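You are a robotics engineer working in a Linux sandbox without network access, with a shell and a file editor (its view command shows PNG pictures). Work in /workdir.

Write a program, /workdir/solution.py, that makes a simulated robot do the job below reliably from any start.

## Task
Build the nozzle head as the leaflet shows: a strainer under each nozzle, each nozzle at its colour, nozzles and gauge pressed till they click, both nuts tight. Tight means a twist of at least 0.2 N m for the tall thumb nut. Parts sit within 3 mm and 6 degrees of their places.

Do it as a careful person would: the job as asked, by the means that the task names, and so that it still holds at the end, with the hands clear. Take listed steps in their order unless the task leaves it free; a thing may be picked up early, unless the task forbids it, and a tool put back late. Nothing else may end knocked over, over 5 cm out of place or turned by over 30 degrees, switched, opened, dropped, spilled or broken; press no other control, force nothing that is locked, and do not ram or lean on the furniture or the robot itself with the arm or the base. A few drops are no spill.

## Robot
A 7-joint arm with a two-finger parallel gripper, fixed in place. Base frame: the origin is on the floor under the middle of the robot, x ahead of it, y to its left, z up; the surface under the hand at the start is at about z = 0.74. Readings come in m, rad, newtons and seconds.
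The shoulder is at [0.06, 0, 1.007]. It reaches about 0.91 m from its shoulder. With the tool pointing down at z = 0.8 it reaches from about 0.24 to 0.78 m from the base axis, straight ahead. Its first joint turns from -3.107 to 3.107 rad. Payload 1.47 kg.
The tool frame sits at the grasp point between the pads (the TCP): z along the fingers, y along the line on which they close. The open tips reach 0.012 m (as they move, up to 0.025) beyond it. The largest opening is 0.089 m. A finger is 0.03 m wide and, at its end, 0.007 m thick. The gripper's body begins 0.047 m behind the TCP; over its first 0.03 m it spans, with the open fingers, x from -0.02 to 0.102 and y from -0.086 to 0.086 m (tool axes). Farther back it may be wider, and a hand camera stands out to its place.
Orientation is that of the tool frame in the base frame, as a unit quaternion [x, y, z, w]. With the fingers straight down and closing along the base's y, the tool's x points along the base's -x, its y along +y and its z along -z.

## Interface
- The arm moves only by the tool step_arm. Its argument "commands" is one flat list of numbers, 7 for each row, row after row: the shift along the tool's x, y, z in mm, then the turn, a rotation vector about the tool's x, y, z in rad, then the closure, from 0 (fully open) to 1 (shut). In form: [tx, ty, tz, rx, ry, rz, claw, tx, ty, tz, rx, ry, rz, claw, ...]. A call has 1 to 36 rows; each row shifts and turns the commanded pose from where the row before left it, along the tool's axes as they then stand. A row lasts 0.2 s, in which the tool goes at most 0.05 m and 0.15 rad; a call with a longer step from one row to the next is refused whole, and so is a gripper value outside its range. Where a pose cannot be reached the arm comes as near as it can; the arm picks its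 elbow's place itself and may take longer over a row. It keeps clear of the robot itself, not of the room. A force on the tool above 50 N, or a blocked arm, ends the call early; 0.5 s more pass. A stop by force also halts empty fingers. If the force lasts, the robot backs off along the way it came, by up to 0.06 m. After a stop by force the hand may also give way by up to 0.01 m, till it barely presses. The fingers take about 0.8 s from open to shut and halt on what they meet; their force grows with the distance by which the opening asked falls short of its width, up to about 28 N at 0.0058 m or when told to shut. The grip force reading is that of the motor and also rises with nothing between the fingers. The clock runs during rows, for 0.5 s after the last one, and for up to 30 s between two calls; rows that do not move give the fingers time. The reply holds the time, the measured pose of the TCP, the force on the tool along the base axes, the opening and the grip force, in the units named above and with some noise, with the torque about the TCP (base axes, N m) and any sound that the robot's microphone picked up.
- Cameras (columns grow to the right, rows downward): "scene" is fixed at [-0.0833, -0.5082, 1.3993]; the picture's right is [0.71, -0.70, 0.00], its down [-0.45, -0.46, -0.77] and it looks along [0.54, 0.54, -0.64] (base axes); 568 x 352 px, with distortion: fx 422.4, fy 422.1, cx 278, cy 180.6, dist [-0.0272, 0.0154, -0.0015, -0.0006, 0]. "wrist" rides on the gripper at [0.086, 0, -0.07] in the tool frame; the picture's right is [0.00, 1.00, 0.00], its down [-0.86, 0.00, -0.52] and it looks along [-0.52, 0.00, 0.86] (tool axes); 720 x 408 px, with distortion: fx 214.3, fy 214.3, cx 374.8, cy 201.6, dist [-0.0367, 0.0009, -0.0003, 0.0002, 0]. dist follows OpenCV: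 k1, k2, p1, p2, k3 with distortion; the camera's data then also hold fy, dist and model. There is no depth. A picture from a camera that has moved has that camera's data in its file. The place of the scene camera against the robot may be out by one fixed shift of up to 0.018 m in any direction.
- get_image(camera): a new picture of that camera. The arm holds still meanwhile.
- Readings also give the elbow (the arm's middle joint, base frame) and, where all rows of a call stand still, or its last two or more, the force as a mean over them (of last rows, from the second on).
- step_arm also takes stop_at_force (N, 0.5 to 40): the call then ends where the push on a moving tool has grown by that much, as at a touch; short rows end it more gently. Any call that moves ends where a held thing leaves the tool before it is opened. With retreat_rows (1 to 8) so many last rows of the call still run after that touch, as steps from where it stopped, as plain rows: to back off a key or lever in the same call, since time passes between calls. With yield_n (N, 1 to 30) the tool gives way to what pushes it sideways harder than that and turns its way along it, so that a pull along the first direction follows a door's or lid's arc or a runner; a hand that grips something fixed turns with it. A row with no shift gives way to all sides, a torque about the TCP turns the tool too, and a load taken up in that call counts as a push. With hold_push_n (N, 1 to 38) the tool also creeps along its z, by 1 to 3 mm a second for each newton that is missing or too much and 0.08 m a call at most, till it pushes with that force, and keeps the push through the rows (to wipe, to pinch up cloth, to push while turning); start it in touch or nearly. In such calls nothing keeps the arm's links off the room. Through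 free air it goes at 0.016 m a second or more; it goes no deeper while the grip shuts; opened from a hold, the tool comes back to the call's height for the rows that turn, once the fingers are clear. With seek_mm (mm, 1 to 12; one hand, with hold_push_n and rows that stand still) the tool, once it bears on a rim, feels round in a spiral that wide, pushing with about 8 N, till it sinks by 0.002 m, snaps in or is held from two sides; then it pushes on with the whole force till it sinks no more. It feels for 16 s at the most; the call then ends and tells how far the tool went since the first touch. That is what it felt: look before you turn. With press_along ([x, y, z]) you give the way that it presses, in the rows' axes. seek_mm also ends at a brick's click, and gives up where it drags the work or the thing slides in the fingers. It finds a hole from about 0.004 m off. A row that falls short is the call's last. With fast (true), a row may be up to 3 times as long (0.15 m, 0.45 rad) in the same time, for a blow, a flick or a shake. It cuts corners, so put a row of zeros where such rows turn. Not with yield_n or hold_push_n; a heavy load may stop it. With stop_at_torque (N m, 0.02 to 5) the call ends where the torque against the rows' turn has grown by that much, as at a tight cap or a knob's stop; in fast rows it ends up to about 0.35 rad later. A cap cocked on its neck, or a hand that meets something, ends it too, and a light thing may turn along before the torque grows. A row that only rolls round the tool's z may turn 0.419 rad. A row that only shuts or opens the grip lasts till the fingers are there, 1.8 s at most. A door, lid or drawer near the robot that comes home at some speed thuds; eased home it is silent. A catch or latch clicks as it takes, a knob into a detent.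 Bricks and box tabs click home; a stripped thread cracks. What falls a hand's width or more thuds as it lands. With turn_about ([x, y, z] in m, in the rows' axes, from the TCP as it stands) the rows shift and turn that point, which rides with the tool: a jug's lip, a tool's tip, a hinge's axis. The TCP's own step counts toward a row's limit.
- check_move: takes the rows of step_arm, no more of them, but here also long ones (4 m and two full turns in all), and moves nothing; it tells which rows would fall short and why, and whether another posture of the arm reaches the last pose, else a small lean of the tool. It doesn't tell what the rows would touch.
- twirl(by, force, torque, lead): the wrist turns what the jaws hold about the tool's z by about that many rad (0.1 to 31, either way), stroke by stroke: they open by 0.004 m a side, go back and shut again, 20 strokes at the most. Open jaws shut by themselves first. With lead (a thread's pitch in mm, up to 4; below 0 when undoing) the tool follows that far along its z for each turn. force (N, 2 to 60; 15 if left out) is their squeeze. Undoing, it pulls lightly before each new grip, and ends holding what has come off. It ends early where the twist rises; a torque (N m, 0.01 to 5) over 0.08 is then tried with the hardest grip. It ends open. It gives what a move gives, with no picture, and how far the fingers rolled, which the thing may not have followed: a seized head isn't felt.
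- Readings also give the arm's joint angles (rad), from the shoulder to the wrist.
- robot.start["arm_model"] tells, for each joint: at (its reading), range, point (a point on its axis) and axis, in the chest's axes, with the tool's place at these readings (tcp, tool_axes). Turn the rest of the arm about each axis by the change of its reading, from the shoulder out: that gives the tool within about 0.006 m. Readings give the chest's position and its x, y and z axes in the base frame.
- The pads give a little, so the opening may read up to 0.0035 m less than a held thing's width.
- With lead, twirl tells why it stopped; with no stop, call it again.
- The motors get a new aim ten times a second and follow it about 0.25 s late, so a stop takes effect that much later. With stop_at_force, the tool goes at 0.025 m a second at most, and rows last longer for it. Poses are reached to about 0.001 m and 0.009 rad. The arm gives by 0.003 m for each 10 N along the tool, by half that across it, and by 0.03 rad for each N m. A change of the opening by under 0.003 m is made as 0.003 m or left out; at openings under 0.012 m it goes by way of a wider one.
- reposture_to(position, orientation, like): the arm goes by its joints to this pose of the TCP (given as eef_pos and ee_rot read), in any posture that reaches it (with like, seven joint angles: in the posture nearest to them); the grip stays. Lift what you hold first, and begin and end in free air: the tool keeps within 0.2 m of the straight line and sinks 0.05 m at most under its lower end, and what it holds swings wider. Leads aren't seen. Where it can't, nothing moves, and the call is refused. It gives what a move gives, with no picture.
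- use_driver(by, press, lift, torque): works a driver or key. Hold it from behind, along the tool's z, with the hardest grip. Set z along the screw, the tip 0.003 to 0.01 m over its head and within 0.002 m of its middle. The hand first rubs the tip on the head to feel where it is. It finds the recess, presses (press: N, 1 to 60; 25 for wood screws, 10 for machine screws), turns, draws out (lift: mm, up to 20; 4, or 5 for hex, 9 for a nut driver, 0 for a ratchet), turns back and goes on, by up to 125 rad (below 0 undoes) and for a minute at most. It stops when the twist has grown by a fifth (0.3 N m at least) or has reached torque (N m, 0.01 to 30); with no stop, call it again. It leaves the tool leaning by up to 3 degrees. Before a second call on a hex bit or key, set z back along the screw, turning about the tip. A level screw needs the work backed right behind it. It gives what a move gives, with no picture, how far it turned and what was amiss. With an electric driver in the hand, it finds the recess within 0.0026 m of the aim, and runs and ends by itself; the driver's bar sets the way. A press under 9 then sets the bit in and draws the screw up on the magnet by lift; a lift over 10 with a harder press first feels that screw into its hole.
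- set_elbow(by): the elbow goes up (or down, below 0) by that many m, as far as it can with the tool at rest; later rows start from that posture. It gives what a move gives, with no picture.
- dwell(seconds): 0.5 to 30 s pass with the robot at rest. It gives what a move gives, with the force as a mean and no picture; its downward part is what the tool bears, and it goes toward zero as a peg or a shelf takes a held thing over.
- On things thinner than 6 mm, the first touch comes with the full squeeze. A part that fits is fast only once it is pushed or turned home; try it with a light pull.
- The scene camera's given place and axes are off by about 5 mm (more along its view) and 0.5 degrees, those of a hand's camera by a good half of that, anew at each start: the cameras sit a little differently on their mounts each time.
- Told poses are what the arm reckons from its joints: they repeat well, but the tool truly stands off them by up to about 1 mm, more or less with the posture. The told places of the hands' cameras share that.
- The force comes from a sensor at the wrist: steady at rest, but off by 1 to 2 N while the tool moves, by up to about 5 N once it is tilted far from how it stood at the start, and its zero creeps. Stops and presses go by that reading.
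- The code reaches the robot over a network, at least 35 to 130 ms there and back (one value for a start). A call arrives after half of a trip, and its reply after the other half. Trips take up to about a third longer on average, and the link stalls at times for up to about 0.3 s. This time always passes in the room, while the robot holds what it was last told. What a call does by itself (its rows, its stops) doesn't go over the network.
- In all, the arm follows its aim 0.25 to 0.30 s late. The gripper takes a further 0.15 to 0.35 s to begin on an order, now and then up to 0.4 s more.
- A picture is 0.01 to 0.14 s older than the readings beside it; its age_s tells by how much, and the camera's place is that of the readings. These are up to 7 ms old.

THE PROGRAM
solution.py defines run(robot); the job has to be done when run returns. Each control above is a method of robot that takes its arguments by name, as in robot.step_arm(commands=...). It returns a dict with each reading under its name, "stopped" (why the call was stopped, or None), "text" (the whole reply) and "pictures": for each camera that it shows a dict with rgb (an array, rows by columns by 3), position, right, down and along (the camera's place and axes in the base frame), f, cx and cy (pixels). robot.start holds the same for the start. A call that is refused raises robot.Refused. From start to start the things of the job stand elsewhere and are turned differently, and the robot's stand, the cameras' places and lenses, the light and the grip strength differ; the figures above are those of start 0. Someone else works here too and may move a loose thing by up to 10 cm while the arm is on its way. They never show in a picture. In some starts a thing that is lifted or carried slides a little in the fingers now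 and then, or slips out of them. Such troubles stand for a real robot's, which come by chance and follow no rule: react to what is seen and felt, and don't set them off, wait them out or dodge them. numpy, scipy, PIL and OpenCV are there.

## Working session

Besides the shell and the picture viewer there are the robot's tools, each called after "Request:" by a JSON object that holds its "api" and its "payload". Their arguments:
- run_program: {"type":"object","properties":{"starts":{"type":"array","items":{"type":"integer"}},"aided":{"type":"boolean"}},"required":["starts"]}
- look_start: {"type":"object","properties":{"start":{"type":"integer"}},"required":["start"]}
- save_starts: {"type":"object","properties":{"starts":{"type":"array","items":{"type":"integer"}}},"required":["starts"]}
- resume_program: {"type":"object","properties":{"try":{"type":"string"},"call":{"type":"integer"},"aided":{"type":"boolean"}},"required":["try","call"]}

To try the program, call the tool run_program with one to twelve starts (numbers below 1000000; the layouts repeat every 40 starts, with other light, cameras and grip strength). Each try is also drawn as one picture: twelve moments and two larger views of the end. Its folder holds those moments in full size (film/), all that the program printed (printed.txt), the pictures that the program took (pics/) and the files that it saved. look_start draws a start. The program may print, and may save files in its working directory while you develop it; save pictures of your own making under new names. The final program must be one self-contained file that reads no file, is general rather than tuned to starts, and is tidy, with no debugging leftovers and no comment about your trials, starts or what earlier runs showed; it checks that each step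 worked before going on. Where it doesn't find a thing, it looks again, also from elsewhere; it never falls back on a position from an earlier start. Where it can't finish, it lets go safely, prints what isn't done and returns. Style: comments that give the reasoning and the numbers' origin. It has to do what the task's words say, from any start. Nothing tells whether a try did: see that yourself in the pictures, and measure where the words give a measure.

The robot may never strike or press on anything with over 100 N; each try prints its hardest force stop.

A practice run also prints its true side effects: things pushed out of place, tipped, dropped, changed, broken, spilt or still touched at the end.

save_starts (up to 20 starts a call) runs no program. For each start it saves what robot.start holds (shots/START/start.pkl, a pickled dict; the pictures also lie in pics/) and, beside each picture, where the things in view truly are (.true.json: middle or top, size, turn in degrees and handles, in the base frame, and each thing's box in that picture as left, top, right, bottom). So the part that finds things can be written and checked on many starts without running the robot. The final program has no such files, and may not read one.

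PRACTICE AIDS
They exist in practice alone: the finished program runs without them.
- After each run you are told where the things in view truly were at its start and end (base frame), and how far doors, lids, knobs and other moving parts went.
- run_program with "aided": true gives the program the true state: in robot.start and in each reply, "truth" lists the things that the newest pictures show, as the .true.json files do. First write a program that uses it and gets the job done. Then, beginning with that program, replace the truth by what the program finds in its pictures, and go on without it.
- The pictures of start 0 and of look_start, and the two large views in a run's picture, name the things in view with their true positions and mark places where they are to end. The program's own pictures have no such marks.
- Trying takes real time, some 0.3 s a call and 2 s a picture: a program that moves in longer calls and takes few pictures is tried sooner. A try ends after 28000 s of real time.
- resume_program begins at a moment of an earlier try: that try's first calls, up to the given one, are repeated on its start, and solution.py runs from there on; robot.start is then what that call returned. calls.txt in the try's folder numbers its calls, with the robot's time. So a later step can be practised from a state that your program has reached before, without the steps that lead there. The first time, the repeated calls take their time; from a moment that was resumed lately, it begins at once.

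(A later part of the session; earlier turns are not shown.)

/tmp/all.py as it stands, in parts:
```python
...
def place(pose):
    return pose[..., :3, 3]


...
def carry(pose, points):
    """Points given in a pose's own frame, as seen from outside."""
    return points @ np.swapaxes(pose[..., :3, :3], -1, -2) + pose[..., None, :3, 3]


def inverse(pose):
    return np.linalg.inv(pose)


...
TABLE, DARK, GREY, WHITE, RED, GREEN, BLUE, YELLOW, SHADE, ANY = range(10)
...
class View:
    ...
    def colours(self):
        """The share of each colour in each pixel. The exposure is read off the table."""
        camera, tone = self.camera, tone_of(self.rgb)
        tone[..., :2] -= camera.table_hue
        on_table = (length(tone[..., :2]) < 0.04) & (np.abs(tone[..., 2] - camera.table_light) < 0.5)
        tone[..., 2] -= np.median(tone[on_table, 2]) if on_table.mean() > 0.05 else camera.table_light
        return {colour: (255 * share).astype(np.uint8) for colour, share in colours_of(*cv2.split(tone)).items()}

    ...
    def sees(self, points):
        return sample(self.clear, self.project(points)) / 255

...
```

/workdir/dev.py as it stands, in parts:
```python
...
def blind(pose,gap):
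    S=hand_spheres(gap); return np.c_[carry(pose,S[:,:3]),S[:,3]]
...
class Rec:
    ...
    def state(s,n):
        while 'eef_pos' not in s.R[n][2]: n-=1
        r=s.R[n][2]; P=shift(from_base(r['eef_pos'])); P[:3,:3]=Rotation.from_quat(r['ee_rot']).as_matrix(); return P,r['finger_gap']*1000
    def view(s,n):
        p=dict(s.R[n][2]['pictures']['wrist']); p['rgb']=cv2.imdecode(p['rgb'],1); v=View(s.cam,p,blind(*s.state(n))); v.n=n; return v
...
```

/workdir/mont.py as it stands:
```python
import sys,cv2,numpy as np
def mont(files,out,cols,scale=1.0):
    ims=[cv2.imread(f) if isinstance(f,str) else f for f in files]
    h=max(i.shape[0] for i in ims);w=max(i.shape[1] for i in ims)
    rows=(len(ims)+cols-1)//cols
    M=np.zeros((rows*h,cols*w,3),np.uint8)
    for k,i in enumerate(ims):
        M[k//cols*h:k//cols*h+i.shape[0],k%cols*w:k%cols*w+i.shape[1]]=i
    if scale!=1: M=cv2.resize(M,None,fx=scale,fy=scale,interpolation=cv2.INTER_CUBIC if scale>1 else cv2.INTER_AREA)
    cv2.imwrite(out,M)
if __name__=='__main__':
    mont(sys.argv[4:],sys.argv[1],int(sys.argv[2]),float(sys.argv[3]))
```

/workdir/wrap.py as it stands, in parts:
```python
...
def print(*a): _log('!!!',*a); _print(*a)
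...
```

```bash
cd /workdir && cat src/f_job.py wrap.py dev.py
```

```text
# ----------------------------------------------------------------------------------------------
# The job
# ----------------------------------------------------------------------------------------------

class Job:
    TRIES = 8  # for each part; standing a nozzle up or fetching it nearer uses one, too

    def __init__(self, robot):
        self.arm, self.world, self.camera = Arm(robot), World(), Camera()
        self.planner = Planner(self.arm, self.world)
        self.held, self.grip = None, None
        self.ports = {}  # the place along the bar of each nozzle, by its name

    # --- Looking ---

    def travel(self, pose):
        for joints, stop in self.planner.route(pose):
            self.arm.swing(joints, stop)
        self.check_hold()

    def picture(self):
        spheres = self.planner.spheres(self.arm.gap)
        view = View(self.camera, self.arm.robot.get_image(camera="wrist")["pictures"]["wrist"],
                    np.c_[carry(self.arm.pose, spheres[:, :3]), spheres[:, 3]])
        self.hide_leaflet(view)
        for part in self.world.parts:
            if part.seat is not None:
                view.hide(carry(part.pose, part.shape.frame))
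        return view

    def hide_leaflet(self, view):
        """Its drawings look just like the parts."""
        if self.world.leaflet.pose is not None:
            sheet = np.stack(grid(np.linspace(-212, 212, 15), [0], np.linspace(0, 299, 11)), 1)
            view.hide(carry(self.world.leaflet.pose, sheet))

    def sweep(self, radius, height, azimuth, first=-60):
        """Pictures along an arc around the shoulder, wherever the hand has room. Turned sideways,
        the camera takes in a strip 800 mm wide."""
        poses = turn(Z, deg(np.arange(first, 100, 17))) @ shift([radius, 0, height]) @ hand_down(azimuth)
        price, joints = self.planner.prices(poses, self.planner.spheres(self.arm.gap), room=30.0)
        if abs(joints[-1, 0] - self.arm.joints[0]) < abs(joints[0, 0] - self.arm.joints[0]):
            poses, price = poses[::-1], price[::-1]
        views = []
        for pose in poses[price < 2.5]:
            self.travel(pose)
            views.append(self.picture())
        return views

    def inspect(self, thing, count=2):
        """Close pictures from different sides."""
        views = []
        for _ in range(count):
            self.travel(self.planner.outlook(thing, [place(view.pose) for view in views]))
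            views.append(self.picture())
        return views

    def find(self, thing):
        """Makes sure where a thing is and how it rests: first where it was last seen, then around
        there, then all over the table. Every guess is looked at from near by."""
        near = []

        def confirm(guesses):
            for guess in guesses:
                self.world.move(thing, guess)
                views = self.inspect(thing)
                score, pose = recognise(thing, thing.spot, views)
                if score >= thing.sure:
                    self.world.move(thing, pose)
                    return True
                near.extend(views)
            return False

        def sightings(views):
            return [pose for _, pose in self.world.sightings(thing, Chart(views))[:3]]

        if thing.pose is not None and (confirm([thing.pose]) or confirm(sightings(near))):
            return
        for side, first in ((1, -60), (-1, -52)):
            views = self.sweep(400, 190, side * np.pi / 2, first) + self.sweep(600, 150, -side * np.pi / 2, first)
            if confirm(sightings(views)):
                return
        thing.pose = None
        raise Missing(f"the {thing.name} is nowhere to be seen")

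    def survey(self):
        world, views = self.world, []
        # The leaflet stands about 500 mm or more from the shoulder and leans away, so this arc is free.
        for side, first in ((1, -60), (-1, -52)):
            views += self.sweep(400, 190, side * np.pi / 2, first)
            self.camera.learn_table(views)
            chart = Chart(views)
            world.map_table(chart)
            for thing in (world.leaflet, world.bar):
                thing.pose = next((pose for _, pose in world.sightings(thing, chart)), None)
            if world.leaflet.pose is not None and world.bar.pose is not None:
                break
        else:
            raise Missing("the leaflet or the bar is nowhere to be seen")
        for view in views:
            self.hide_leaflet(view)

        # Seen from all sides, the bar tells how the camera truly sits on the hand.
        near = self.inspect(world.bar, 4)
        score, pose = refine(BAR, world.bar.pose, near, calibrate=True, reaches=(8, 6, 4, 3, 2, 1.5, 1.5))
        if score < world.bar.sure:
            self.camera.mount = np.eye(4)
            world.bar.pose = world.leaflet.pose = None
            raise Trouble("the bar does not show where it was sighted")
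        world.move(world.bar, pose)
        order = read_labels(world.bar, near + views) or read_labels(world.bar, self.inspect(world.bar, 6))
        if order is None:
            raise Trouble("the labels cannot be read")
        self.ports = {f"{colour} nozzle": x for colour, x in zip(order, PORTS)}

        chart = Chart(views + near + self.sweep(600, 150, -np.pi / 2))
        world.map_table(chart)
        # The most distinct things go first, so that their places are ruled out for the others.
        for kind in ([world.plate], *([nozzle] for nozzle in world.nozzles), world.nuts, [world.gauge], world.strainers):
            for part, (_, pose) in zip(kind, world.sightings(kind[0], chart, len(kind))):
                part.pose = pose
        world.map_clutter()

    def sight_bar(self):
        """Corrects the bar's pose from where the hand is. Gives the picture, or None if the bar
        does not show there."""
        bar, view = self.world.bar, self.picture()
        score, pose = follow(bar, bar.pose, view)
        if score < bar.sure:
            return None
        self.world.move(bar, pose)
        return view

    # --- Handling ---

    def is_gripping(self, part):
        """The pads give, so the opening may read up to 3.5 mm less than the width."""
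        return -4.0 < self.arm.gap - part.width < 2.5

    def check_hold(self):
        if self.held and not self.is_gripping(self.held):
            raise Trouble(f"the {self.held.name} has slipped")

    def take(self, part, plan):
        arm = self.arm
        arm.open_to(self.planner.opening(part))
        self.travel(shift(HOVER * Z) @ plan.pick)
        score, pose = follow(part, part.pose, self.picture())
        if score < 0.7 * part.sure or length(place(pose) - place(part.pose)) > 4:
            raise Trouble(f"the {part.name} is no longer where it was")
        pick, part.pose = pose @ inverse(part.pose) @ plan.pick, pose
        blocked = arm.slide_to(shift(0.7 * HOVER * Z) @ pick, touch=6, step=5) or arm.slide_to(pick, touch=5, step=4)
        if blocked and arm.pose[2, 3] - pick[2, 3] > 2.5:
            raise Trouble(f"something is in the way to the {part.name}")
        arm.open_to(0)
        if not self.is_gripping(part):
            raise Trouble(f"the fingers missed the {part.name}")
        self.held, self.grip = part, plan.grip
        self.planner.load = thing_spheres(part.shape, inverse(plan.grip))
        part.pose, self.taken_from = None, part.pose
        arm.slide(HOVER * Z)
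        self.check_hold()

    def forget_load(self):
        """From here on the held part counts as standing where the hand has it."""
        self.held.pose = self.arm.pose @ inverse(self.grip)
        self.held, self.planner.load = None, np.zeros((0, 4))

    def let_go(self, rise, spread=12):
        self.arm.open_to(self.held.width + spread)
        self.forget_load()
        self.arm.slide(rise * Z)

    def set_down(self, goal):
        pose = goal @ self.grip
        self.travel(shift(HOVER * Z) @ pose)
        if not self.arm.slide_to(shift(10 * Z) @ pose, touch=5, step=5):
            self.arm.slide_to(shift(-1.5 * Z) @ pose, touch=3, step=2)
        self.check_hold()
        self.let_go(HOVER, spread=20)

    def lower_onto(self, seat, goal, roll=None):
        """Brings the held part over its seat and down until it bears. Gives a function that tells
        how far above the seat the hand has it."""
        arm, bar, part = self.arm, self.world.bar, self.held
        goal = self.planner.seating(part, self.grip, seat, roll)[1]
        relative = inverse(bar.pose) @ goal @ self.grip
        self.travel(shift((part.entry + HOVER) * Z) @ bar.pose @ relative)
        if not self.sight_bar():
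            self.find(bar)
            relative = inverse(bar.pose) @ self.planner.seating(part, self.grip, seat, roll)[1] @ self.grip
            self.travel(shift((part.entry + HOVER) * Z) @ bar.pose @ relative)
        pose = bar.pose @ relative
        if not arm.slide_to(shift((part.entry + 10) * Z) @ pose, touch=5, step=5):
            arm.slide_to(pose, touch=3, step=2)
        self.check_hold()
        return lambda: arm.pose[2, 3] - pose[2, 3]

    def seek(self, above, free, force=6):
        """While the held part bears on a rim, more than `free` mm above its seat, the hand feels
        round for the way in."""
        for _ in range(3):
            before = above()
            if before < free:
                return
            self.arm.push_down(force, 0.6, seek_mm=4)
            self.check_hold()
            if before - above() < 1.5:
                return

    def check_seated(self, part, seat):
        """Looks whether the part that was just let go shows on its seat."""
        view = self.sight_bar()
        pose = self.world.bar.pose @ seat
        score, seen = follow(part, pose, view or self.picture())
        if score < 0.0 * part.sure or length(place(seen) - place(pose)) > 30:
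            raise Trouble(f"the {part.name} does not show on its seat")

    # --- The five kinds of step, each with the part in the hand ---

    def mount_strainer(self, part, seat, goal):
        above = self.lower_onto(seat, goal)
        self.seek(above, 4)
        if above() > 8:
            raise Trouble("the strainer does not go into its port")
        self.let_go(part.entry + HOVER)

    def mount_nozzle(self, part, seat, goal):
        above = self.lower_onto(seat, goal)
        self.seek(above, 7)
        if above() > 9:
            raise Trouble(f"the {part.name} does not go over its strainer")
        # It snaps at about 15 N; the fingertips bear on its flange.
        self.arm.push_down(28, 3)
        if not self.arm.snapped:
            self.arm.push_down(32, 0.6, seek_mm=3)
        if not self.arm.snapped:
            raise Trouble(f"the {part.name} does not click")
        self.let_go(part.entry + HOVER)

    def mount_plate(self, part, seat, goal):
        above = self.lower_onto(seat, goal)
        self.seek(above, 2.5)
        if above() > 6:
            raise Trouble("the plate does not go over the studs")
        self.let_go(part.entry + HOVER)

    def mount_nut(self, part, seat, goal):
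        # Each stroke rolls the wrist on by 2.6 rad, so it starts half of that from the middle.
        above = self.lower_onto(seat, goal, roll=-1.3)
        self.seek(above, 10.5)  # the thread takes 8 mm above the seat
        if above() > 13:
            raise Trouble("the nut does not go onto its stud")
        self.forget_load()
        for _ in range(5):
            # M8 has a pitch of 1.25 mm; half as much torque again as asked leaves a margin.
            reply = self.arm.twirl(by=25, force=15, torque=0.3, lead=1.25)
            if "rose to the torque" in reply["text"]:
                break
        else:
            raise Trouble("the nut does not come tight")
        if above() > 4:
            raise Trouble("the nut binds above its seat")
        self.arm.slide((part.entry + HOVER) * Z)

    def mount_gauge(self, part, seat, goal):
        above = self.lower_onto(seat, goal)
        self.seek(above, 4)
        if above() > 8:
            raise Trouble("the gauge does not go into its socket")
        self.let_go(part.entry + HOVER)
        # It snaps at about 17 N, nearly what makes it slide in the pads, so it is pressed from above.
        part.pose = self.world.bar.pose @ seat
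        pose = self.planner.pressing(part)
        self.arm.open_to(0)
        self.travel(shift(HOVER * Z) @ pose)
        self.arm.slide_to(pose, touch=4, step=3)
        self.arm.push_down(26, 3)
        self.arm.slide(HOVER * Z)
        if not self.arm.snapped:
            raise Trouble("the gauge does not click")

    def recover(self):
        """Leaves the hand empty and raised, with whatever it still held set down on the table."""
        arm, part = self.arm, self.held
        if part and self.is_gripping(part):
            arm.slide(HOVER * Z)
            part.pose = self.taken_from
            offers = [self.planner.parking(part, self.grip, tilt) for tilt in part.parking_tilts]
            part.pose = None
            self.set_down(min(offers, key=lambda offer: offer[0])[1])
            return
        if part:
            self.forget_load()
            part.pose = part.spot @ part.rests[0]
        arm.open_to(max(arm.gap + 10, 30))
        arm.slide(np.clip(150 - arm.pose[2, 3], 5, HOVER + 20) * Z)

    def attempt(self, step, *arguments):
        """Repeats a step until it reports success, with a fresh start after every trouble."""
        shaken = False
        for _ in range(self.TRIES):
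            try:
                if shaken:
                    self.recover()
                shaken = False
                if step(*arguments) is not False:
                    return
            except Trouble as trouble:
                print(f"Trying again: {trouble}.")
                shaken = True
        raise Missing("too many tries have failed")

    def fit(self, part, x, mount):
        """Takes a part to its seat, or, if it lies or is too far off for that, stands it nearer."""
        seat = shift([x, 0, part.seat_z])
        self.find(part)
        price, plan = self.planner.plan_fitting(part, seat)
        if price > 5:
            detour, staging = self.planner.plan_staging(part)
            if detour + 3 < price:
                self.take(part, staging)
                self.set_down(staging.goal)
                return False
        if plan is None:
            raise Trouble(f"the {part.name} cannot be reached")
        self.take(part, plan)
        self.arm.snapped = False
        mount(part, seat, plan.goal)
        self.check_seated(part, seat)
        part.seat = seat
        self.world.move(part, None)

    def build(self):
        """The leaflet's steps, in its order."""
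        world = self.world
        self.attempt(self.survey)
        for part, x, mount in (*((part, x, self.mount_strainer) for part, x in zip(world.strainers, PORTS)),
                               *((part, self.ports[part.name], self.mount_nozzle) for part in world.nozzles),
                               (world.plate, 0.0, self.mount_plate),
                               *((part, x, self.mount_nut) for part, x in zip(world.nuts, STUDS)),
                               (world.gauge, SOCKET, self.mount_gauge)):
            self.attempt(self.fit, part, x, mount)

    def retire(self):
        self.recover()
        self.travel(turn(Z, heading(place(self.arm.pose))) @ shift([380, 0, 260]) @ hand_down(np.pi))


def run(robot):
    job = Job(robot)
    try:
        job.build()
    except Missing as reason:
        print(f"Giving up: {reason}.")
    try:
        job.retire()
    except Trouble as trouble:
        print(f"The hand stays where it is: {trouble}.")
    left = [part.name for part in job.world.parts if part.seat is None]
    print(f"Not fitted: {', '.join(left)}." if left else "The nozzle head is built.")

# ---- dev wrapper ----
import pickle as _pk, time as _tm, traceback as _tb
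_LOG=[]; _REC=[]; _ST={'n':0,'t':0.0,'truth':[], 'job':None}
def _log(*a):
    _LOG.append(f"[{_ST['n']:3d} {_ST['t']:5.0f}s] "+' '.join(str(x) for x in a))
class _Proxy:
    def __init__(s,r):
        s.r=r; s.start=r.start; s.Refused=r.Refused; _REC.append(('start',{},s.strip(r.start)))
    def strip(s,rep):
        rep=dict(rep); 
        if rep.get('pictures'): rep['pictures']={k:{**v,'rgb':cv2.imencode('.png',v['rgb'])[1]} for k,v in rep['pictures'].items() if k=='wrist'}
        return rep
    def __getattr__(s,name):
        def f(**kw):
            try: rep=getattr(s.r,name)(**kw)
            except s.Refused as e:
                _REC.append((name,kw,str(e))); _log('REFUSED',name,e); raise
            _ST['n']+=1; _ST['t']=rep.get('t',_ST['t'])
            if name=='get_image': _ST['truth']=rep.get('truth',[])
            _REC.append((name,kw,s.strip(rep) if name=='get_image' else {k:v for k,v in rep.items() if k!='pictures'}))
            h=re.findall(r'heard:.*',rep['text'])
            if name=='twirl' or rep.get('stopped') or h or 'hold_push_n' in kw:
                _log('   ',name,{k:v for k,v in kw.items() if k in('stop_at_force','hold_push_n','seek_mm')},'|',re.sub(r'stopped in |the force on the tool changed by as much as was asked|; the commanded pose.*','',str(rep.get('stopped')))[:110],h,'z %.1f gap %.1f F'%(rep['eef_pos'][2]*1000-740,rep['finger_gap']*1000),np.round(rep['force'],0), rep['text'][:0])
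            return rep
        return f
def _err(thing,pose):
    m=carry(pose,thing.shape.middle[None])[0]; key={'bar':'manifold bar'}.get(thing.name,thing.name)
    c=[t for t in _ST['truth'] if key in t['name'] and 'block' not in t['name'] and 'rest' not in t['name']]
    s='at %s tilt %.0f'%(m.round(0),np.degrees(np.arccos(np.clip(pose[2,2],-1,1))))
    if not c: return s
    t=min(c,key=lambda t:length(from_base(t['centre'])-m))
    return s+' err %s ttilt %s'%((m-from_base(t['centre'])).round(1),t['tilt'])+('' if thing.is_round and is_upright(pose) else ' dyaw %.1f'%np.degrees(wrap(heading(pose[:3,1])-np.pi/2-deg(t['yaw']))))
def _lean(P): return int(round(np.degrees(np.arctan2(-P[2,0],-P[2,2]))))
def _spy(owner,name,after=None,before=None):
    g=globals(); f=getattr(owner,name) if owner else g[name]
    def w(*a,**k):
        if before: before(*a,**k)
        r=f(*a,**k)
        if after: after(r,*a,**k)
        return r
    setattr(owner,name,w) if owner else g.__setitem__(name,w)
_Q={'q':0}
_spy(World,'sightings',before=lambda *a,**k:_Q.update(q=1),after=lambda r,w,t,*a,**k:(_Q.update(q=0),_log('sightings',t.name,[(round(float(s),2),*carry(p,t.shape.middle[None])[0].round().astype(int).tolist()) for s,p in r[:7]])))
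_spy(None,'recognise',after=lambda r,t,*a:_Q['q'] or _log('recognise',t.name,'%.2f'%r[0],_err(t,r[1])))
_spy(None,'follow',after=lambda r,t,p,v:_log('  follow',t.name,'%.2f'%r[0],'moved',(carry(r[1],t.shape.middle[None])-carry(p,t.shape.middle[None]))[0].round(1),_err(t,r[1])))
_spy(None,'read_labels',after=lambda r,*a:_log('labels',r))
_spy(None,'refine',after=lambda r,*a,**k:k.get('calibrate') and _log('calib %.2f'%r[0],place(a[2][0].camera.mount).round(1)))
for _n in ('plan_fitting','plan_staging'):
    _spy(Planner,_n,after=lambda r,*a,_n=_n:_log(_n,'%.1f'%r[0],r[1] and (_lean(r[1].pick),_lean(r[1].goal@r[1].grip))))
_spy(Job,'fit',before=lambda j,p,x,m:_log('=====',p.name,x))
_spy(Job,'recover',before=lambda j:_log('recover'))
_spy(Job,'seek',before=lambda j,above,*a:_log('  touch above %.1f'%above()),after=lambda r,j,above,*a:_log('  after seek above %.1f'%above()))
_spy(Job,'let_go',before=lambda j,*a,**k:_log('  let go'))
_print=print
def print(*a): _log('!!!',*a); _print(*a)
_run=run
def run(robot):
    t0=_tm.time(); c0=_tm.process_time()
    try: _run(_Proxy(robot))
    except Exception: _log(_tb.format_exc()); _print(_tb.format_exc()[-600:])
    finally:
        _print('calls',_ST['n'],'sim %.0f real %.0f cpu %.0f'%(_ST['t'],_tm.time()-t0,_tm.process_time()-c0))
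        open('log.txt','w').write('\n'.join(_LOG)+'\n'); _pk.dump(_REC,open('rec.pkl','wb'))
import pickle,glob,time,json
src=''.join(open(f).read() for f in sorted(glob.glob('/workdir/src/[a-f]_*.py')))
open('/tmp/all.py','w').write(src)
exec(compile(src,'/tmp/all.py','exec'))
from mont import mont
np.set_printoptions(suppress=True,linewidth=170,precision=2)
T0=pickle.load(open('/workdir/truth0.pkl','rb'))
def blind(pose,gap):
    S=hand_spheres(gap); return np.c_[carry(pose,S[:,:3]),S[:,3]]
def load(s,run='016'):
    D=pickle.load(open(f'/workdir/runs/{run}_start{s}/survey.pkl','rb'))['views']
    cam=Camera()
    V=[View(cam,d['pic'],blind(d['pose'],d['gap'])) for d in D]
    for v,d in zip(V,D): v.tag=d['tag']
    cam.learn_table([v for v in V if v.tag=='s1'])
    return cam,V
def tpose(t,shape=None):
    R=turn(Z,deg(t['yaw']))@turn(Y,deg(t['tilt'])); c=from_base(t['centre'])
    if 'manifold' in t['name']: c[2]=0; return shift(c)@R@shift([-17,0,0])
    if t['name']=='leaflet': return shift(c)@turn(Z,deg(t['yaw']))@shift([0,-94,-133])@LEAFLET_LEAN
    return shift(c)@R@shift(-shape.middle)
def draw_edges(v,shape,pose,sc=2,reach=1.5):
    im=cv2.resize(v.rgb[...,::-1],None,fx=sc,fy=sc,interpolation=cv2.INTER_CUBIC)
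    P,n,q,w=v.edges(shape,pose,reach); u=v.project(carry(pose,P))
    for a,b,ww,nn in zip(u,q,w,n): cv2.circle(im,tuple(int(k) for k in (a+.5)*sc),1,(0,255,0) if ww>0.2 and abs((a-b)@nn)<.6 else (0,0,255),-1)
    lo=np.maximum(u.min(0)-15,0)*sc; hi=(u.max(0)+15)*sc
    return im[int(lo[1]):int(hi[1]),int(lo[0]):int(hi[0])]
class Rec:
    def __init__(s,run):
        s.dir=glob.glob(f'/workdir/runs/{run}*')[0] if '/' not in run else run
        s.R=[r for r in pickle.load(open(s.dir+'/rec.pkl','rb')) if not isinstance(r[2],str)]
        s.cam=Camera(); s.pics=[n for n,r in enumerate(s.R) if r[0]=='get_image']
        s.cam.learn_table([s.view(n) for n in s.pics[:10]])
        near=[s.view(n) for n in s.pics[10:14]]; b=s.truth(s.pics[10],'manifold')
        if b: s.cal=refine(BAR,tpose(b[0]),near,True,(8,6,4,3,2,1.5,1.5))
    def state(s,n):
        while 'eef_pos' not in s.R[n][2]: n-=1
        r=s.R[n][2]; P=shift(from_base(r['eef_pos'])); P[:3,:3]=Rotation.from_quat(r['ee_rot']).as_matrix(); return P,r['finger_gap']*1000
    def view(s,n):
        p=dict(s.R[n][2]['pictures']['wrist']); p['rgb']=cv2.imdecode(p['rgb'],1); v=View(s.cam,p,blind(*s.state(n))); v.n=n; return v
    def truth(s,n,name): return [t for t in s.R[n][2].get('truth',[]) if name in t['name'] and 'block' not in t['name'] and 'rest' not in t['name']]
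def crop(v,c,half=45,sc=3,shape=None,pose=None,layer=None):
    u=v.project(np.asarray(c,float)[None])[0]; src=v.rgb[...,::-1] if layer is None else np.dstack([v.colours[k] for k in layer])
    im=cv2.warpAffine(np.ascontiguousarray(src),np.array([[sc,0,-(u[0]-half)*sc],[0,sc,-(u[1]-half)*sc]]),(2*half*sc,)*2,flags=cv2.INTER_CUBIC)
    if shape is not None:
        eye=place(inverse(pose)@v.pose); P,_=shape.edges(eye,2.5); P=P[shape.cast(eye,P-eye)[1]>1-1/length(P-eye)]
        for a in v.project(carry(pose,P)): cv2.circle(im,tuple(int(round(k)) for k in (a-u+half)*sc),1,(255,0,255),-1)
    return im
```

```bash
cd /workdir && cat runs/019_start11/log.txt | head -90; cat x1.py; nproc; free -g
```

```text
[ 21    16s] sightings leaflet [(0.66, 693, 106, 132), (0.25, 692, 203, 132)]
[ 21    16s] sightings bar [(0.33, 404, 67, 36), (0.18, 427, 76, 36)]
[ 33    41s] calib 0.75 [-1.3  0.8 -5.6]
[ 33    41s] labels ['green', 'red', 'blue', 'yellow']
[ 48    57s] sightings keeper plate [(0.41, 455, -149, 16), (0.22, 443, -184, 16)]
[ 48    57s] sightings red nozzle [(0.62, 314, 513, 11)]
[ 48    57s] sightings green nozzle [(0.76, 422, 281, 11)]
[ 48    57s] sightings blue nozzle [(0.78, 374, 192, 11), (0.27, 547, -510, 11)]
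[ 48    57s] sightings yellow nozzle [(0.73, 319, 406, 11), (0.45, 234, -58, 11), (0.44, 350, -93, 11)]
[ 48    57s] sightings thumb nut [(0.83, 228, -52, 13), (0.81, 350, -101, 13), (0.36, 563, 84, 13), (0.28, 260, 31, 12)]
[ 48    57s] sightings gauge [(0.9, 248, -242, 20), (0.47, 754, -94, 16), (0.42, 788, -309, 28), (0.31, 802, -219, 28), (0.29, 238, 691, 20), (0.26, 598, -511, 16)]
[ 48    57s] sightings strainer [(0.55, 464, 208, 13), (0.54, 518, 284, 13), (0.5, 530, 428, 13), (0.48, 368, 368, 13), (0.2, 460, 457, 6), (0.17, 300, 525, 6), (0.17, 498, 457, 6)]
[ 52    92s] recognise strainer 0.55 at [463. 208.  13.] tilt 0 err [ 0.2 -1.2  0. ] ttilt 0
[ 52    92s] Traceback (most recent call last):
  File "solution.py", line 1602, in _run
    job.find(part); _turn_to(job,part,deg(np.array([lie,-lie])))
                    ~~~~~~~~^^^^^^^^^^^^^^^^^^^^^^^^^^^^^^^^^^^^
  File "solution.py", line 1596, in _turn_to
    _log('turn',part.name,best[0],np.degrees(np.arccos(best[1].goal[2,2])))
                          ~~~~^^^
TypeError: 'NoneType' object is not subscriptable

[ 52    92s] recover
[ 58   100s] recognise thumb nut 0.87 at [228. -52.  13.] tilt 0 err [ 0.5 -0.2  0. ] ttilt 0
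[ 58   100s] turn thumb nut 10.466348705471065 90.0
[ 61   104s]   follow thumb nut 0.86 moved [-0.8  0.   0. ] at [228. -52.  13.] tilt 0 err [-0.2 -0.2  0. ] ttilt 0
[ 69   120s]     step_arm {'stop_at_force': 3} | stopped in row 6: the force on the tool changed by as much as was asked; the commanded pose now lies on the row's line, as far along as the tool got [] z 28.3 gap 25.6 F [ 1.  0. -0.] 
[ 69   120s]   let go
[ 78   131s] recognise thumb nut 0.82 at [ 280. -371.   13.] tilt 90 err [-0.9 -1.2  0.2] ttilt 90 dyaw 88.5
[ 78   131s] LYING thumb nut
[ 88   144s] turn thumb nut 9.779111255595659 160.00000000000003
[ 91   148s]   follow thumb nut 0.69 moved [0.5 0.8 0. ] at [ 281. -370.   13.] tilt 90 err [-0.4 -0.4  0.2] ttilt 90 dyaw 89.1
[ 99   162s]     step_arm {'stop_at_force': 3} | stopped in row 6: the force on the tool changed by as much as was asked; the commanded pose now lies on the row's line, as far along as the tool got [] z 29.5 gap 25.6 F [1. 0. 0.] 
[ 99   162s]   let go
[101   165s] INVERTED thumb nut
[114   180s] recognise gauge 0.00 at [ 248. -242.   20.] tilt 0 err [-1.  -2.5  0. ] ttilt 0
[114   180s] sightings gauge [(0.52, 233, -403, 20), (0.35, 611, -496, 20), (0.32, 585, -494, 20), (0.29, 773, -396, 20), (0.28, 635, -491, 16), (0.26, 553, -480, 16), (0.21, 424, 130, 16)]
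[119   190s] recognise gauge 0.00 at [ 240. -408.   16.] tilt 56 err [  -9.2 -167.8   -4. ] ttilt 0 dyaw 78.0
[125   198s] recognise gauge 0.17 at [ 600. -506.   16.] tilt 56 err [ 351. -266.   -4.] ttilt 0 dyaw 171.3
[129   201s] recognise gauge 0.20 at [ 574. -506.   16.] tilt 56 err [ 324.7 -265.8   -4. ] ttilt 0 dyaw 163.9
[166   235s] sightings gauge [(0.78, 249, -241, 20), (0.49, 755, -96, 16), (0.45, 647, -97, 20), (0.44, 845, -209, 16), (0.41, 790, -312, 28), (0.39, 355, -338, 16), (0.38, 798, -216, 28)]
[170   245s] recognise gauge 0.58 at [ 250. -242.   20.] tilt 0 err [ 0.5 -2.   0. ] ttilt 0
[170   245s] turn gauge 9.590137427872405 90.0
[173   249s]   follow gauge 0.92 moved [-1.5  1.8  0. ] at [ 248. -240.   20.] tilt 0 err [-1.  -0.2  0. ] ttilt 0
[182   266s]   let go
[191   279s] recognise gauge 0.54 at [ 401. -390.   20.] tilt 90 err [ 1.1 -1.2  0. ] ttilt 90 dyaw 87.8
[191   279s] LYING gauge
[202   295s] turn gauge 9.456575495404406 160.00000000000003
[207   301s]   follow gauge 0.54 moved [-0.7  0.5  0. ] at [ 400. -390.   20.] tilt 90 err [ 0.4 -0.7  0. ] ttilt 90 dyaw 92.4
[216   318s]   let go
[218   321s] INVERTED gauge

def _turn_to(job,part,tilts):
    best=None
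    for price,tilt,grip,pick in job.planner.picks(part,tilts,0.0)[:12]:
        more,goal=job.planner.parking(part,grip,tilt)
        if best is None or price+more<best[0]: best=price+more,Plan(grip,pick,goal)
    _log('turn',part.name,best[0],np.degrees(np.arccos(best[1].goal[2,2])))
    job.take(part,best[1]); job.set_down(best[1].goal)
def _run(robot):
    job=Job(robot); job.survey(); w=job.world
    for part,lie in ((w.strainers[0],90),(w.nuts[0],90),(w.gauge,90)):
        try:
            job.find(part); _turn_to(job,part,deg(np.array([lie,-lie])))
            keep=part.pose; job.find(part); _log('LYING',part.name); job.inspect(part,4)
            if part.name=='strainer' and keep[:3,2]@part.pose[:3,2]<0: part.pose=nudge(part.middle,0,0,np.pi)@part.pose
            _turn_to(job,part,deg(np.array([180,175,170,165,160,-175,-170,-165,-160]))); _log('INVERTED',part.name); job.inspect(part,3)
        except Exception: _log(_tb.format_exc()); job.recover()
2
               total        used        free      shared  buff/cache   available
Mem:               3           0           3           0           0           3
Swap:              0           0           0
```

```bash
cd /workdir && cat > t26.py <<'E'
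from dev import *
r=Rec('019_start11'); print(r.pics)
ns=[n for n in r.pics if 101<=n<=114]+[n for n in r.pics if 166<=n<=173]
ims=[]
for n in ns:
    v=r.view(n); print(n,place(v.pose).round(),v.sees(np.array([[249,-240,20.]])))
    ims.append(cv2.resize(v.rgb[...,::-1],(480,272)))
    ims.append(cv2.resize(np.dstack([v.colours[WHITE],v.colours[TABLE],v.colours[DARK]]),(480,272)))
rows=[np.hstack(ims[k:k+4]) if len(ims[k:k+4])==4 else np.hstack(ims[k:k+4]+[0*ims[0]]*2) for k in range(0,len(ims),4)]
cv2.imwrite('v/a.png',np.vstack(rows))
E
python t26.py
```

```text
[3, 5, 7, 9, 11, 13, 15, 17, 19, 21, 24, 26, 29, 33, 36, 38, 40, 42, 44, 46, 48, 50, 52, 56, 58, 61, 75, 78, 80, 82, 84, 88, 91, 105, 108, 110, 112, 114, 116, 119, 123, 125, 127, 129, 133, 135, 137, 139, 141, 143, 145, 147, 149, 151, 154, 156, 158, 160, 162, 164, 166, 168, 170, 173, 187, 191, 193, 196, 200, 202, 207, 220, 223, 227]
105 [ 192. -299.  153.] [0.]
108 [ 225. -468.  153.] [1.]
110 [ 386. -408.  153.] [1.]
112 [ 336. -315.  160.] [0.]
114 [ 163. -317.  159.] [0.]
166 [ 498. -344.  226.] [1.]
168 [ 363. -239.  159.] [1.]
170 [ 232. -352.  159.] [1.]
173 [ 338. -328.  109.] [1.]
```

View /workdir/v/a.png

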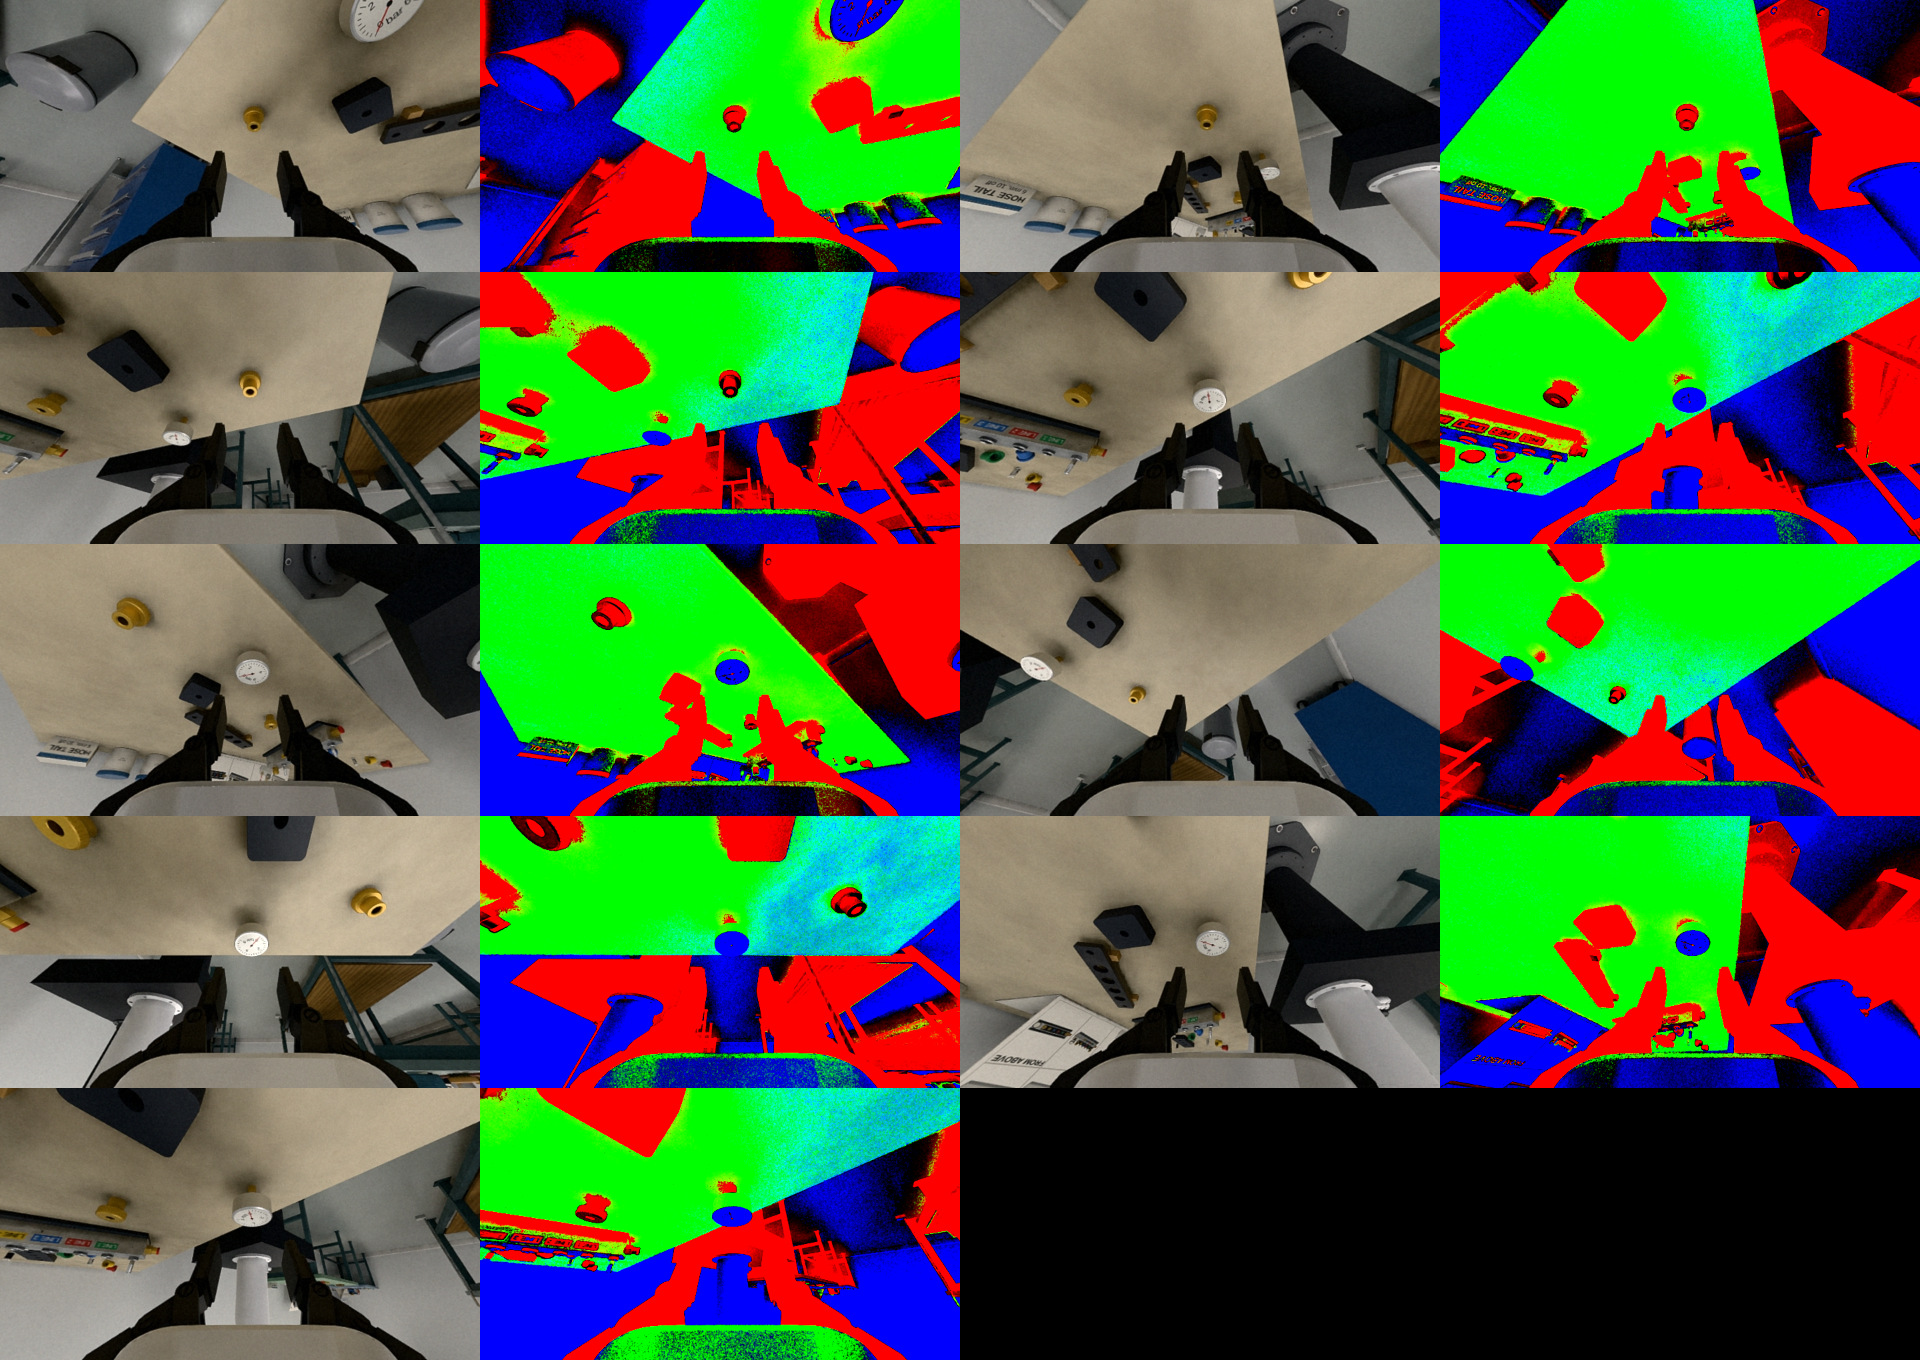

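```bash
cd /workdir && cat > t26.py <<'E'
from dev import *
r=Rec('019_start11'); v=r.view(112); P,g=r.state(112)
for s in blind(P,g)[:3]: print((carry(inverse(v.pose),s[None,:3])[0]).round(1), s[3])
E
python t26.py; cut -c1-170 runs/018_start0/log.txt | grep -v "stop_at_force': [35]} | row" | sed -n '13,200p' | cut -c1-150 | awk 'NR<=135'
```

```text
[ 1.9  0.2 -6.7] 21.0
[  2.1  42.5 -15.2] 12.0
[  2.3 133.8  36.8] 22.0
[ 48    55s] ===== strainer -54.0
[ 52    84s] recognise strainer 0.53 at [396. 176.  13.] tilt 0 err [-0.2  0.5  0. ] ttilt 0
[ 52    84s] plan_fitting 3.0 (0, 0)
[ 55    88s]   follow strainer 0.59 moved [ 0.  -0.2  0. ] at [396. 175.  13.] tilt 0 err [-0.2  0.2  0. ] ttilt 0
[ 61    96s]   follow bar 0.68 moved [-0.1  0.1  0. ] at [360. -10.  36.] tilt 0 err [-0.1  0.5  0.5] ttilt 0 dyaw -0.2
[ 63   101s]   touch above 0.8
[ 63   101s]   after seek above 0.8
[ 63   101s]   let go
[ 66   105s]   follow bar 0.66 moved [-0.  -0.2  0. ] at [360. -10.  36.] tilt 0 err [-0.1  0.3  0.5] ttilt 0 dyaw -0.2
[ 66   105s]   follow strainer 0.36 moved [0. 0. 0.] at [291.   8.  47.] tilt 0 err [ 0.  -0.3  0. ] ttilt 0
[ 66   105s] ===== strainer -18.0
[ 71   112s] recognise strainer 0.58 at [555. 360.  13.] tilt 0 err [ 0.  -0.5  0. ] ttilt 0
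[ 71   112s] plan_fitting 3.0 (0, 0)
[ 74   115s]   follow strainer 0.58 moved [0.2 0.  0. ] at [555. 360.  13.] tilt 0 err [ 0.2 -0.5  0. ] ttilt 0
[ 81   125s]   follow bar 0.65 moved [ 0. -0.  0.] at [360. -10.  36.] tilt 0 err [-0.1  0.2  0.5] ttilt 0 dyaw -0.2
[ 83   130s]     step_arm {'stop_at_force': 3} | stopped in row 7: the force on the tool changed by as much as was asked; the commanded pose now lies 
[ 83   130s]   touch above 12.0
[ 84   133s]     step_arm {'hold_push_n': 6, 'seek_mm': 4} | stopped in row 3: it sank and bears again, or is held from two sides; the commanded pose 
[ 84   133s]   after seek above -0.2
[ 84   133s]   let go
[ 87   136s]   follow bar 0.60 moved [0.2 0.  0. ] at [360. -10.  36.] tilt 0 err [0.  0.3 0.5] ttilt 0 dyaw -0.2
[ 87   136s]   follow strainer 0.37 moved [-1.  0.  0.] at [325.  -1.  47.] tilt 0 err [-0.9 -0.1  0. ] ttilt 0
[ 87   136s] ===== strainer 18.0
[ 92   142s] recognise strainer 0.35 at [533. 171.  21.] tilt 0 err [-0.8  0.   0. ] ttilt 0
[ 92   142s] plan_fitting 3.2 (0, 0)
[ 95   145s]   follow strainer 0.39 moved [ 0.8 -0.5  0. ] at [534. 170.  21.] tilt 0 err [ 0.  -0.5  0. ] ttilt 0
[100   154s]     reposture_to {} | the held thing left the tool; the commanded pose is now the measured one [] z 140.1 gap 0.0 F [ 3. -2.  1.] 
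[100   154s] !!! Trying again: a move was cut short.
[100   154s] recover
[102   156s] ===== strainer 18.0
[107   161s] recognise strainer 0.04 at [426.  16.   6.] tilt 90 err [-41.4 -50.8  -0.2] ttilt 90 dyaw -15.8
[107   161s] sightings strainer [(0.59, 467, 67, 6), (0.19, 198, -184, 6), (0.16, 523, -96, 6), (0.15, 374, -284, 6), (0.15, 510, -46, 21)]
[111   170s] recognise strainer 0.52 at [467.  67.   6.] tilt 90 err [-0.2  0.  -0.2] ttilt 90 dyaw 88.7
[111   170s] plan_fitting inf None
[111   170s] plan_staging 5.4 (32, -53)
[114   175s]   follow strainer 0.55 moved [-1.  0.  0.] at [466.  67.   6.] tilt 90 err [-1.2  0.  -0.2] ttilt 90 dyaw 87.7
[122   191s]   let go
[124   194s] ===== strainer 18.0
[130   200s] recognise strainer 0.58 at [460.  92.  13.] tilt 0 err [-0.6 -0.1  0. ] ttilt 0
[130   200s] plan_fitting 3.0 (0, 0)
[133   204s]   follow strainer 0.57 moved [0.  0.2 0. ] at [460.  92.  13.] tilt 0 err [-0.6  0.2  0. ] ttilt 0
[139   212s]   follow bar 0.69 moved [0.2 0.1 0. ] at [360. -10.  36.] tilt 0 err [0.3 0.4 0.5] ttilt 0 dyaw -0.2
[141   216s]     step_arm {'stop_at_force': 3} | stopped in row 7: the force on the tool changed by as much as was asked; the commanded pose now lies 
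[141   216s]   touch above 12.6
[142   220s]     step_arm {'hold_push_n': 6, 'seek_mm': 4} | stopped in row 3: it sank and bears again, or is held from two sides; the commanded pose 
[142   220s]   after seek above -0.0
[142   220s]   let go
[145   223s]   follow bar 0.60 moved [0.1 0.  0. ] at [360. -10.  36.] tilt 0 err [0.3 0.5 0.5] ttilt 0 dyaw -0.2
[145   223s]   follow strainer 0.36 moved [0. 0. 0.] at [361. -10.  47.] tilt 0 err [0.3 0.2 0. ] ttilt 0
[145   223s] ===== strainer 54.0
[149   227s] recognise strainer 0.41 at [365. 373.  13.] tilt 0 err [-0.2  0.   0. ] ttilt 0
[149   227s] plan_fitting 3.0 (0, 0)
[152   231s]   follow strainer 0.45 moved [0.5 0.2 0. ] at [365. 373.  13.] tilt 0 err [0.2 0.2 0. ] ttilt 0
[158   240s]   follow bar 0.76 moved [0. 0. 0.] at [360. -10.  36.] tilt 0 err [0.4 0.5 0.5] ttilt 0 dyaw -0.2
[160   245s]     step_arm {'stop_at_force': 3} | stopped in row 12: the force on the tool changed by as much as was asked; the commanded pose now lies
[160   245s]   touch above -0.0
[160   245s]   after seek above -0.0
[160   245s]   let go
[163   248s]   follow bar 0.75 moved [0.1 0.  0. ] at [360. -10.  36.] tilt 0 err [0.4 0.5 0.5] ttilt 0 dyaw -0.2
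[163   248s]   follow strainer 0.36 moved [0.  0.5 0. ] at [396. -18.  47.] tilt 0 err [0.3 0.9 0. ] ttilt 0
[163   248s] ===== red nozzle -18.0
[168   254s] recognise red nozzle 0.71 at [277. 448.  11.] tilt 97 err [0.7 0.5 0.1] ttilt 98 dyaw 0.9
[168   254s] plan_fitting inf None
[168   254s] plan_staging 4.0 (-58, 31)
[173   263s]   follow red nozzle 0.71 moved [-1.  0.  0.] at [276. 448.  11.] tilt 97 err [-0.3  0.5  0.1] ttilt 98 dyaw 0.9
[182   279s]     step_arm {'stop_at_force': 3} | stopped in row 6: the force on the tool changed by as much as was asked; the commanded pose now lies 
[182   279s]   let go
[184   282s] ===== red nozzle -18.0
[188   286s] recognise red nozzle 0.53 at [303. 468.  21.] tilt 0 err [ 0.6 -0.1 -0.5] ttilt 0
[188   286s] plan_fitting 1.8 (0, 0)
[191   289s]   follow red nozzle 0.47 moved [-0.2 -0.5  0. ] at [302. 467.  21.] tilt 0 err [ 0.4 -0.6 -0.5] ttilt 0
[197   298s]   follow bar 0.20 moved [ 0.4 -0.4  0. ] at [361. -10.  36.] tilt 0 err [0.8 0.1 0.5] ttilt 0 dyaw -0.2
[202   304s] recognise bar 0.57 at [361.  -9.  36.] tilt 0 err [1.3 1.  0.5] ttilt 0 dyaw -0.2
[205   311s]     step_arm {'stop_at_force': 3} | stopped in row 13: the force on the tool changed by as much as was asked; the commanded pose now lies
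[205   311s]   touch above 6.5
[205   311s]   after seek above 6.5
[206   315s]     step_arm {'hold_push_n': 28} | None ['heard: snap'] z 73.0 gap 20.0 F [-13.  -5.  28.] 
[206   315s]   let go
[209   318s]   follow bar 0.75 moved [-1.1 -0.1  0. ] at [360.  -9.  36.] tilt 0 err [-0.9  0.8  0.5] ttilt 0 dyaw -0.2
[209   318s]   follow red nozzle 0.52 moved [0.5 0.  0. ] at [327.  -1.  63.] tilt 0 err [-0.3  0.4 -0.2] ttilt 0
[209   318s] ===== green nozzle -54.0
[215   326s] recognise green nozzle 0.73 at [264. 359.  11.] tilt 97 err [-0.8 -0.3  0.1] ttilt 98 dyaw -0.4
[215   326s] plan_fitting inf None
[215   326s] plan_staging 3.8 (20, -58)
[218   333s]   follow green nozzle 0.63 moved [0.8 0.  0. ] at [265. 359.  11.] tilt 97 err [ 0.  -0.3  0.1] ttilt 98 dyaw 0.1
[226   348s]     step_arm {'stop_at_force': 3} | stopped in row 6: the force on the tool changed by as much as was asked; the commanded pose now lies 
[226   348s]   let go
[228   350s] ===== green nozzle -54.0
[235   358s] recognise green nozzle 0.62 at [287. 385.  21.] tilt 0 err [ 0.2  0.1 -0.5] ttilt 0
[235   358s] plan_fitting 1.8 (0, 0)
[238   361s]   follow green nozzle 0.60 moved [ 0.  -0.2  0. ] at [287. 385.  21.] tilt 0 err [ 0.2 -0.1 -0.5] ttilt 0
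[244   369s]   follow bar 0.24 moved [ 0.7 -0.4  0. ] at [361. -10.  36.] tilt 0 err [-0.2  0.4  0.5] ttilt 0 dyaw -0.2
[250   377s] recognise bar 0.59 at [361.  -9.  36.] tilt 0 err [0.3 1.  0.5] ttilt 0 dyaw -0.3
[253   384s]     step_arm {'stop_at_force': 3} | stopped in row 13: the force on the tool changed by as much as was asked; the commanded pose now lies
[253   384s]   touch above 7.1
[254   391s]     step_arm {'hold_push_n': 6, 'seek_mm': 4} | stopped in row 3: it sank and bears again, or is held from two sides; the commanded pose 
[254   391s]   after seek above 4.7
[255   395s]     step_arm {'hold_push_n': 28} | None ['heard: snap'] z 73.2 gap 20.0 F [-14.  -3.  28.] 
[255   395s]   let go
[258   398s]   follow bar 0.59 moved [-1.1 -1.2  0. ] at [360. -10.  36.] tilt 0 err [-0.9  0.8  0.5] ttilt 0 dyaw 0.2
[258   398s]   follow green nozzle 0.59 moved [0.  0.2 0. ] at [291.   7.  63.] tilt 0 err [-0.8  0.9 -0.2] ttilt 0
[258   398s] ===== blue nozzle 18.0
[264   405s] recognise blue nozzle 0.71 at [321. 120.  11.] tilt 97 err [-0.5  0.5  0.1] ttilt 98 dyaw 1.9
[264   405s] plan_fitting inf None
[264   405s] plan_staging 4.0 (20, -58)
[267   410s]   follow blue nozzle 0.74 moved [-1.8 -1.   0. ] at [320. 119.  11.] tilt 97 err [-2.3 -0.5  0.1] ttilt 98 dyaw -1.7
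[275   426s]     step_arm {'stop_at_force': 3} | stopped in row 6: the force on the tool changed by as much as was asked; the commanded pose now lies 
[275   426s]   let go
[277   429s] ===== blue nozzle 18.0
[283   436s] recognise blue nozzle 0.61 at [294. 160.  21.] tilt 0 err [ 0.2 -0.1 -0.5] ttilt 0
[283   436s] plan_fitting 1.8 (0, 0)
[286   439s]   follow blue nozzle 0.61 moved [-1.   0.5  0. ] at [293. 160.  21.] tilt 0 err [-0.8  0.4 -0.5] ttilt 0
[292   448s]   follow bar 0.43 moved [ 0.5 -0.7  0. ] at [361. -11.  36.] tilt 0 err [-0.4  0.1  0.5] ttilt 0 dyaw 0.2
[294   454s]     step_arm {'stop_at_force': 3} | stopped in row 13: the force on the tool changed by as much as was asked; the commanded pose now lies
[294   454s]   touch above 6.4
[294   454s]   after seek above 6.4
[295   458s]     step_arm {'hold_push_n': 28} | None ['heard: snap'] z 72.9 gap 20.0 F [-15.   3.  28.] 
[295   458s]   let go
[298   461s]   follow bar 0.51 moved [-0.2  0.1  0. ] at [360. -11.  36.] tilt 0 err [-0.6  0.1  0.5] ttilt 0 dyaw 0.2
[298   461s]   follow blue nozzle 0.62 moved [-0.2  0.2  0. ] at [361. -11.  63.] tilt 0 err [-0.8  0.2 -0.2] ttilt 0
[298   461s] ===== yellow nozzle 54.0
[303   468s] recognise yellow nozzle 0.77 at [304. 264.  11.] tilt 97 err [-0.5  0.2  0.1] ttilt 98 dyaw 0.4
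[303   468s] plan_fitting inf None
[303   468s] plan_staging 7.9 (0, 0)
[306   474s]   follow yellow nozzle 0.80 moved [-0.2 -0.5  0. ] at [304. 264.  11.] tilt 97 err [-0.8 -0.3  0.1] ttilt 98 dyaw 0.9
[314   488s]     step_arm {'stop_at_force': 3} | stopped in row 6: the force on the tool changed by as much as was asked; the commanded pose now lies 
[314   488s]   let go
[316   491s] ===== yellow nozzle 54.0
[320   495s] recognise yellow nozzle 0.70 at [323. 275.  11.] tilt 97 err [-0.1 -0.2  0.1] ttilt 99 dyaw -78.8
[320   495s] plan_fitting inf None
[320   495s] plan_staging 3.8 (-58, 31)
[324   504s]   follow yellow nozzle 0.71 moved [1. 0. 0.] at [324. 275.  11.] tilt 97 err [ 0.9 -0.2  0.1] ttilt 99 dyaw -78.8
[332   519s]   let go
[334   522s] ===== yellow nozzle 54.0
[338   526s] recognise yellow nozzle 0.62 at [300. 293.  21.] tilt 0 err [-0.6  0.7 -0.5] ttilt 0
```

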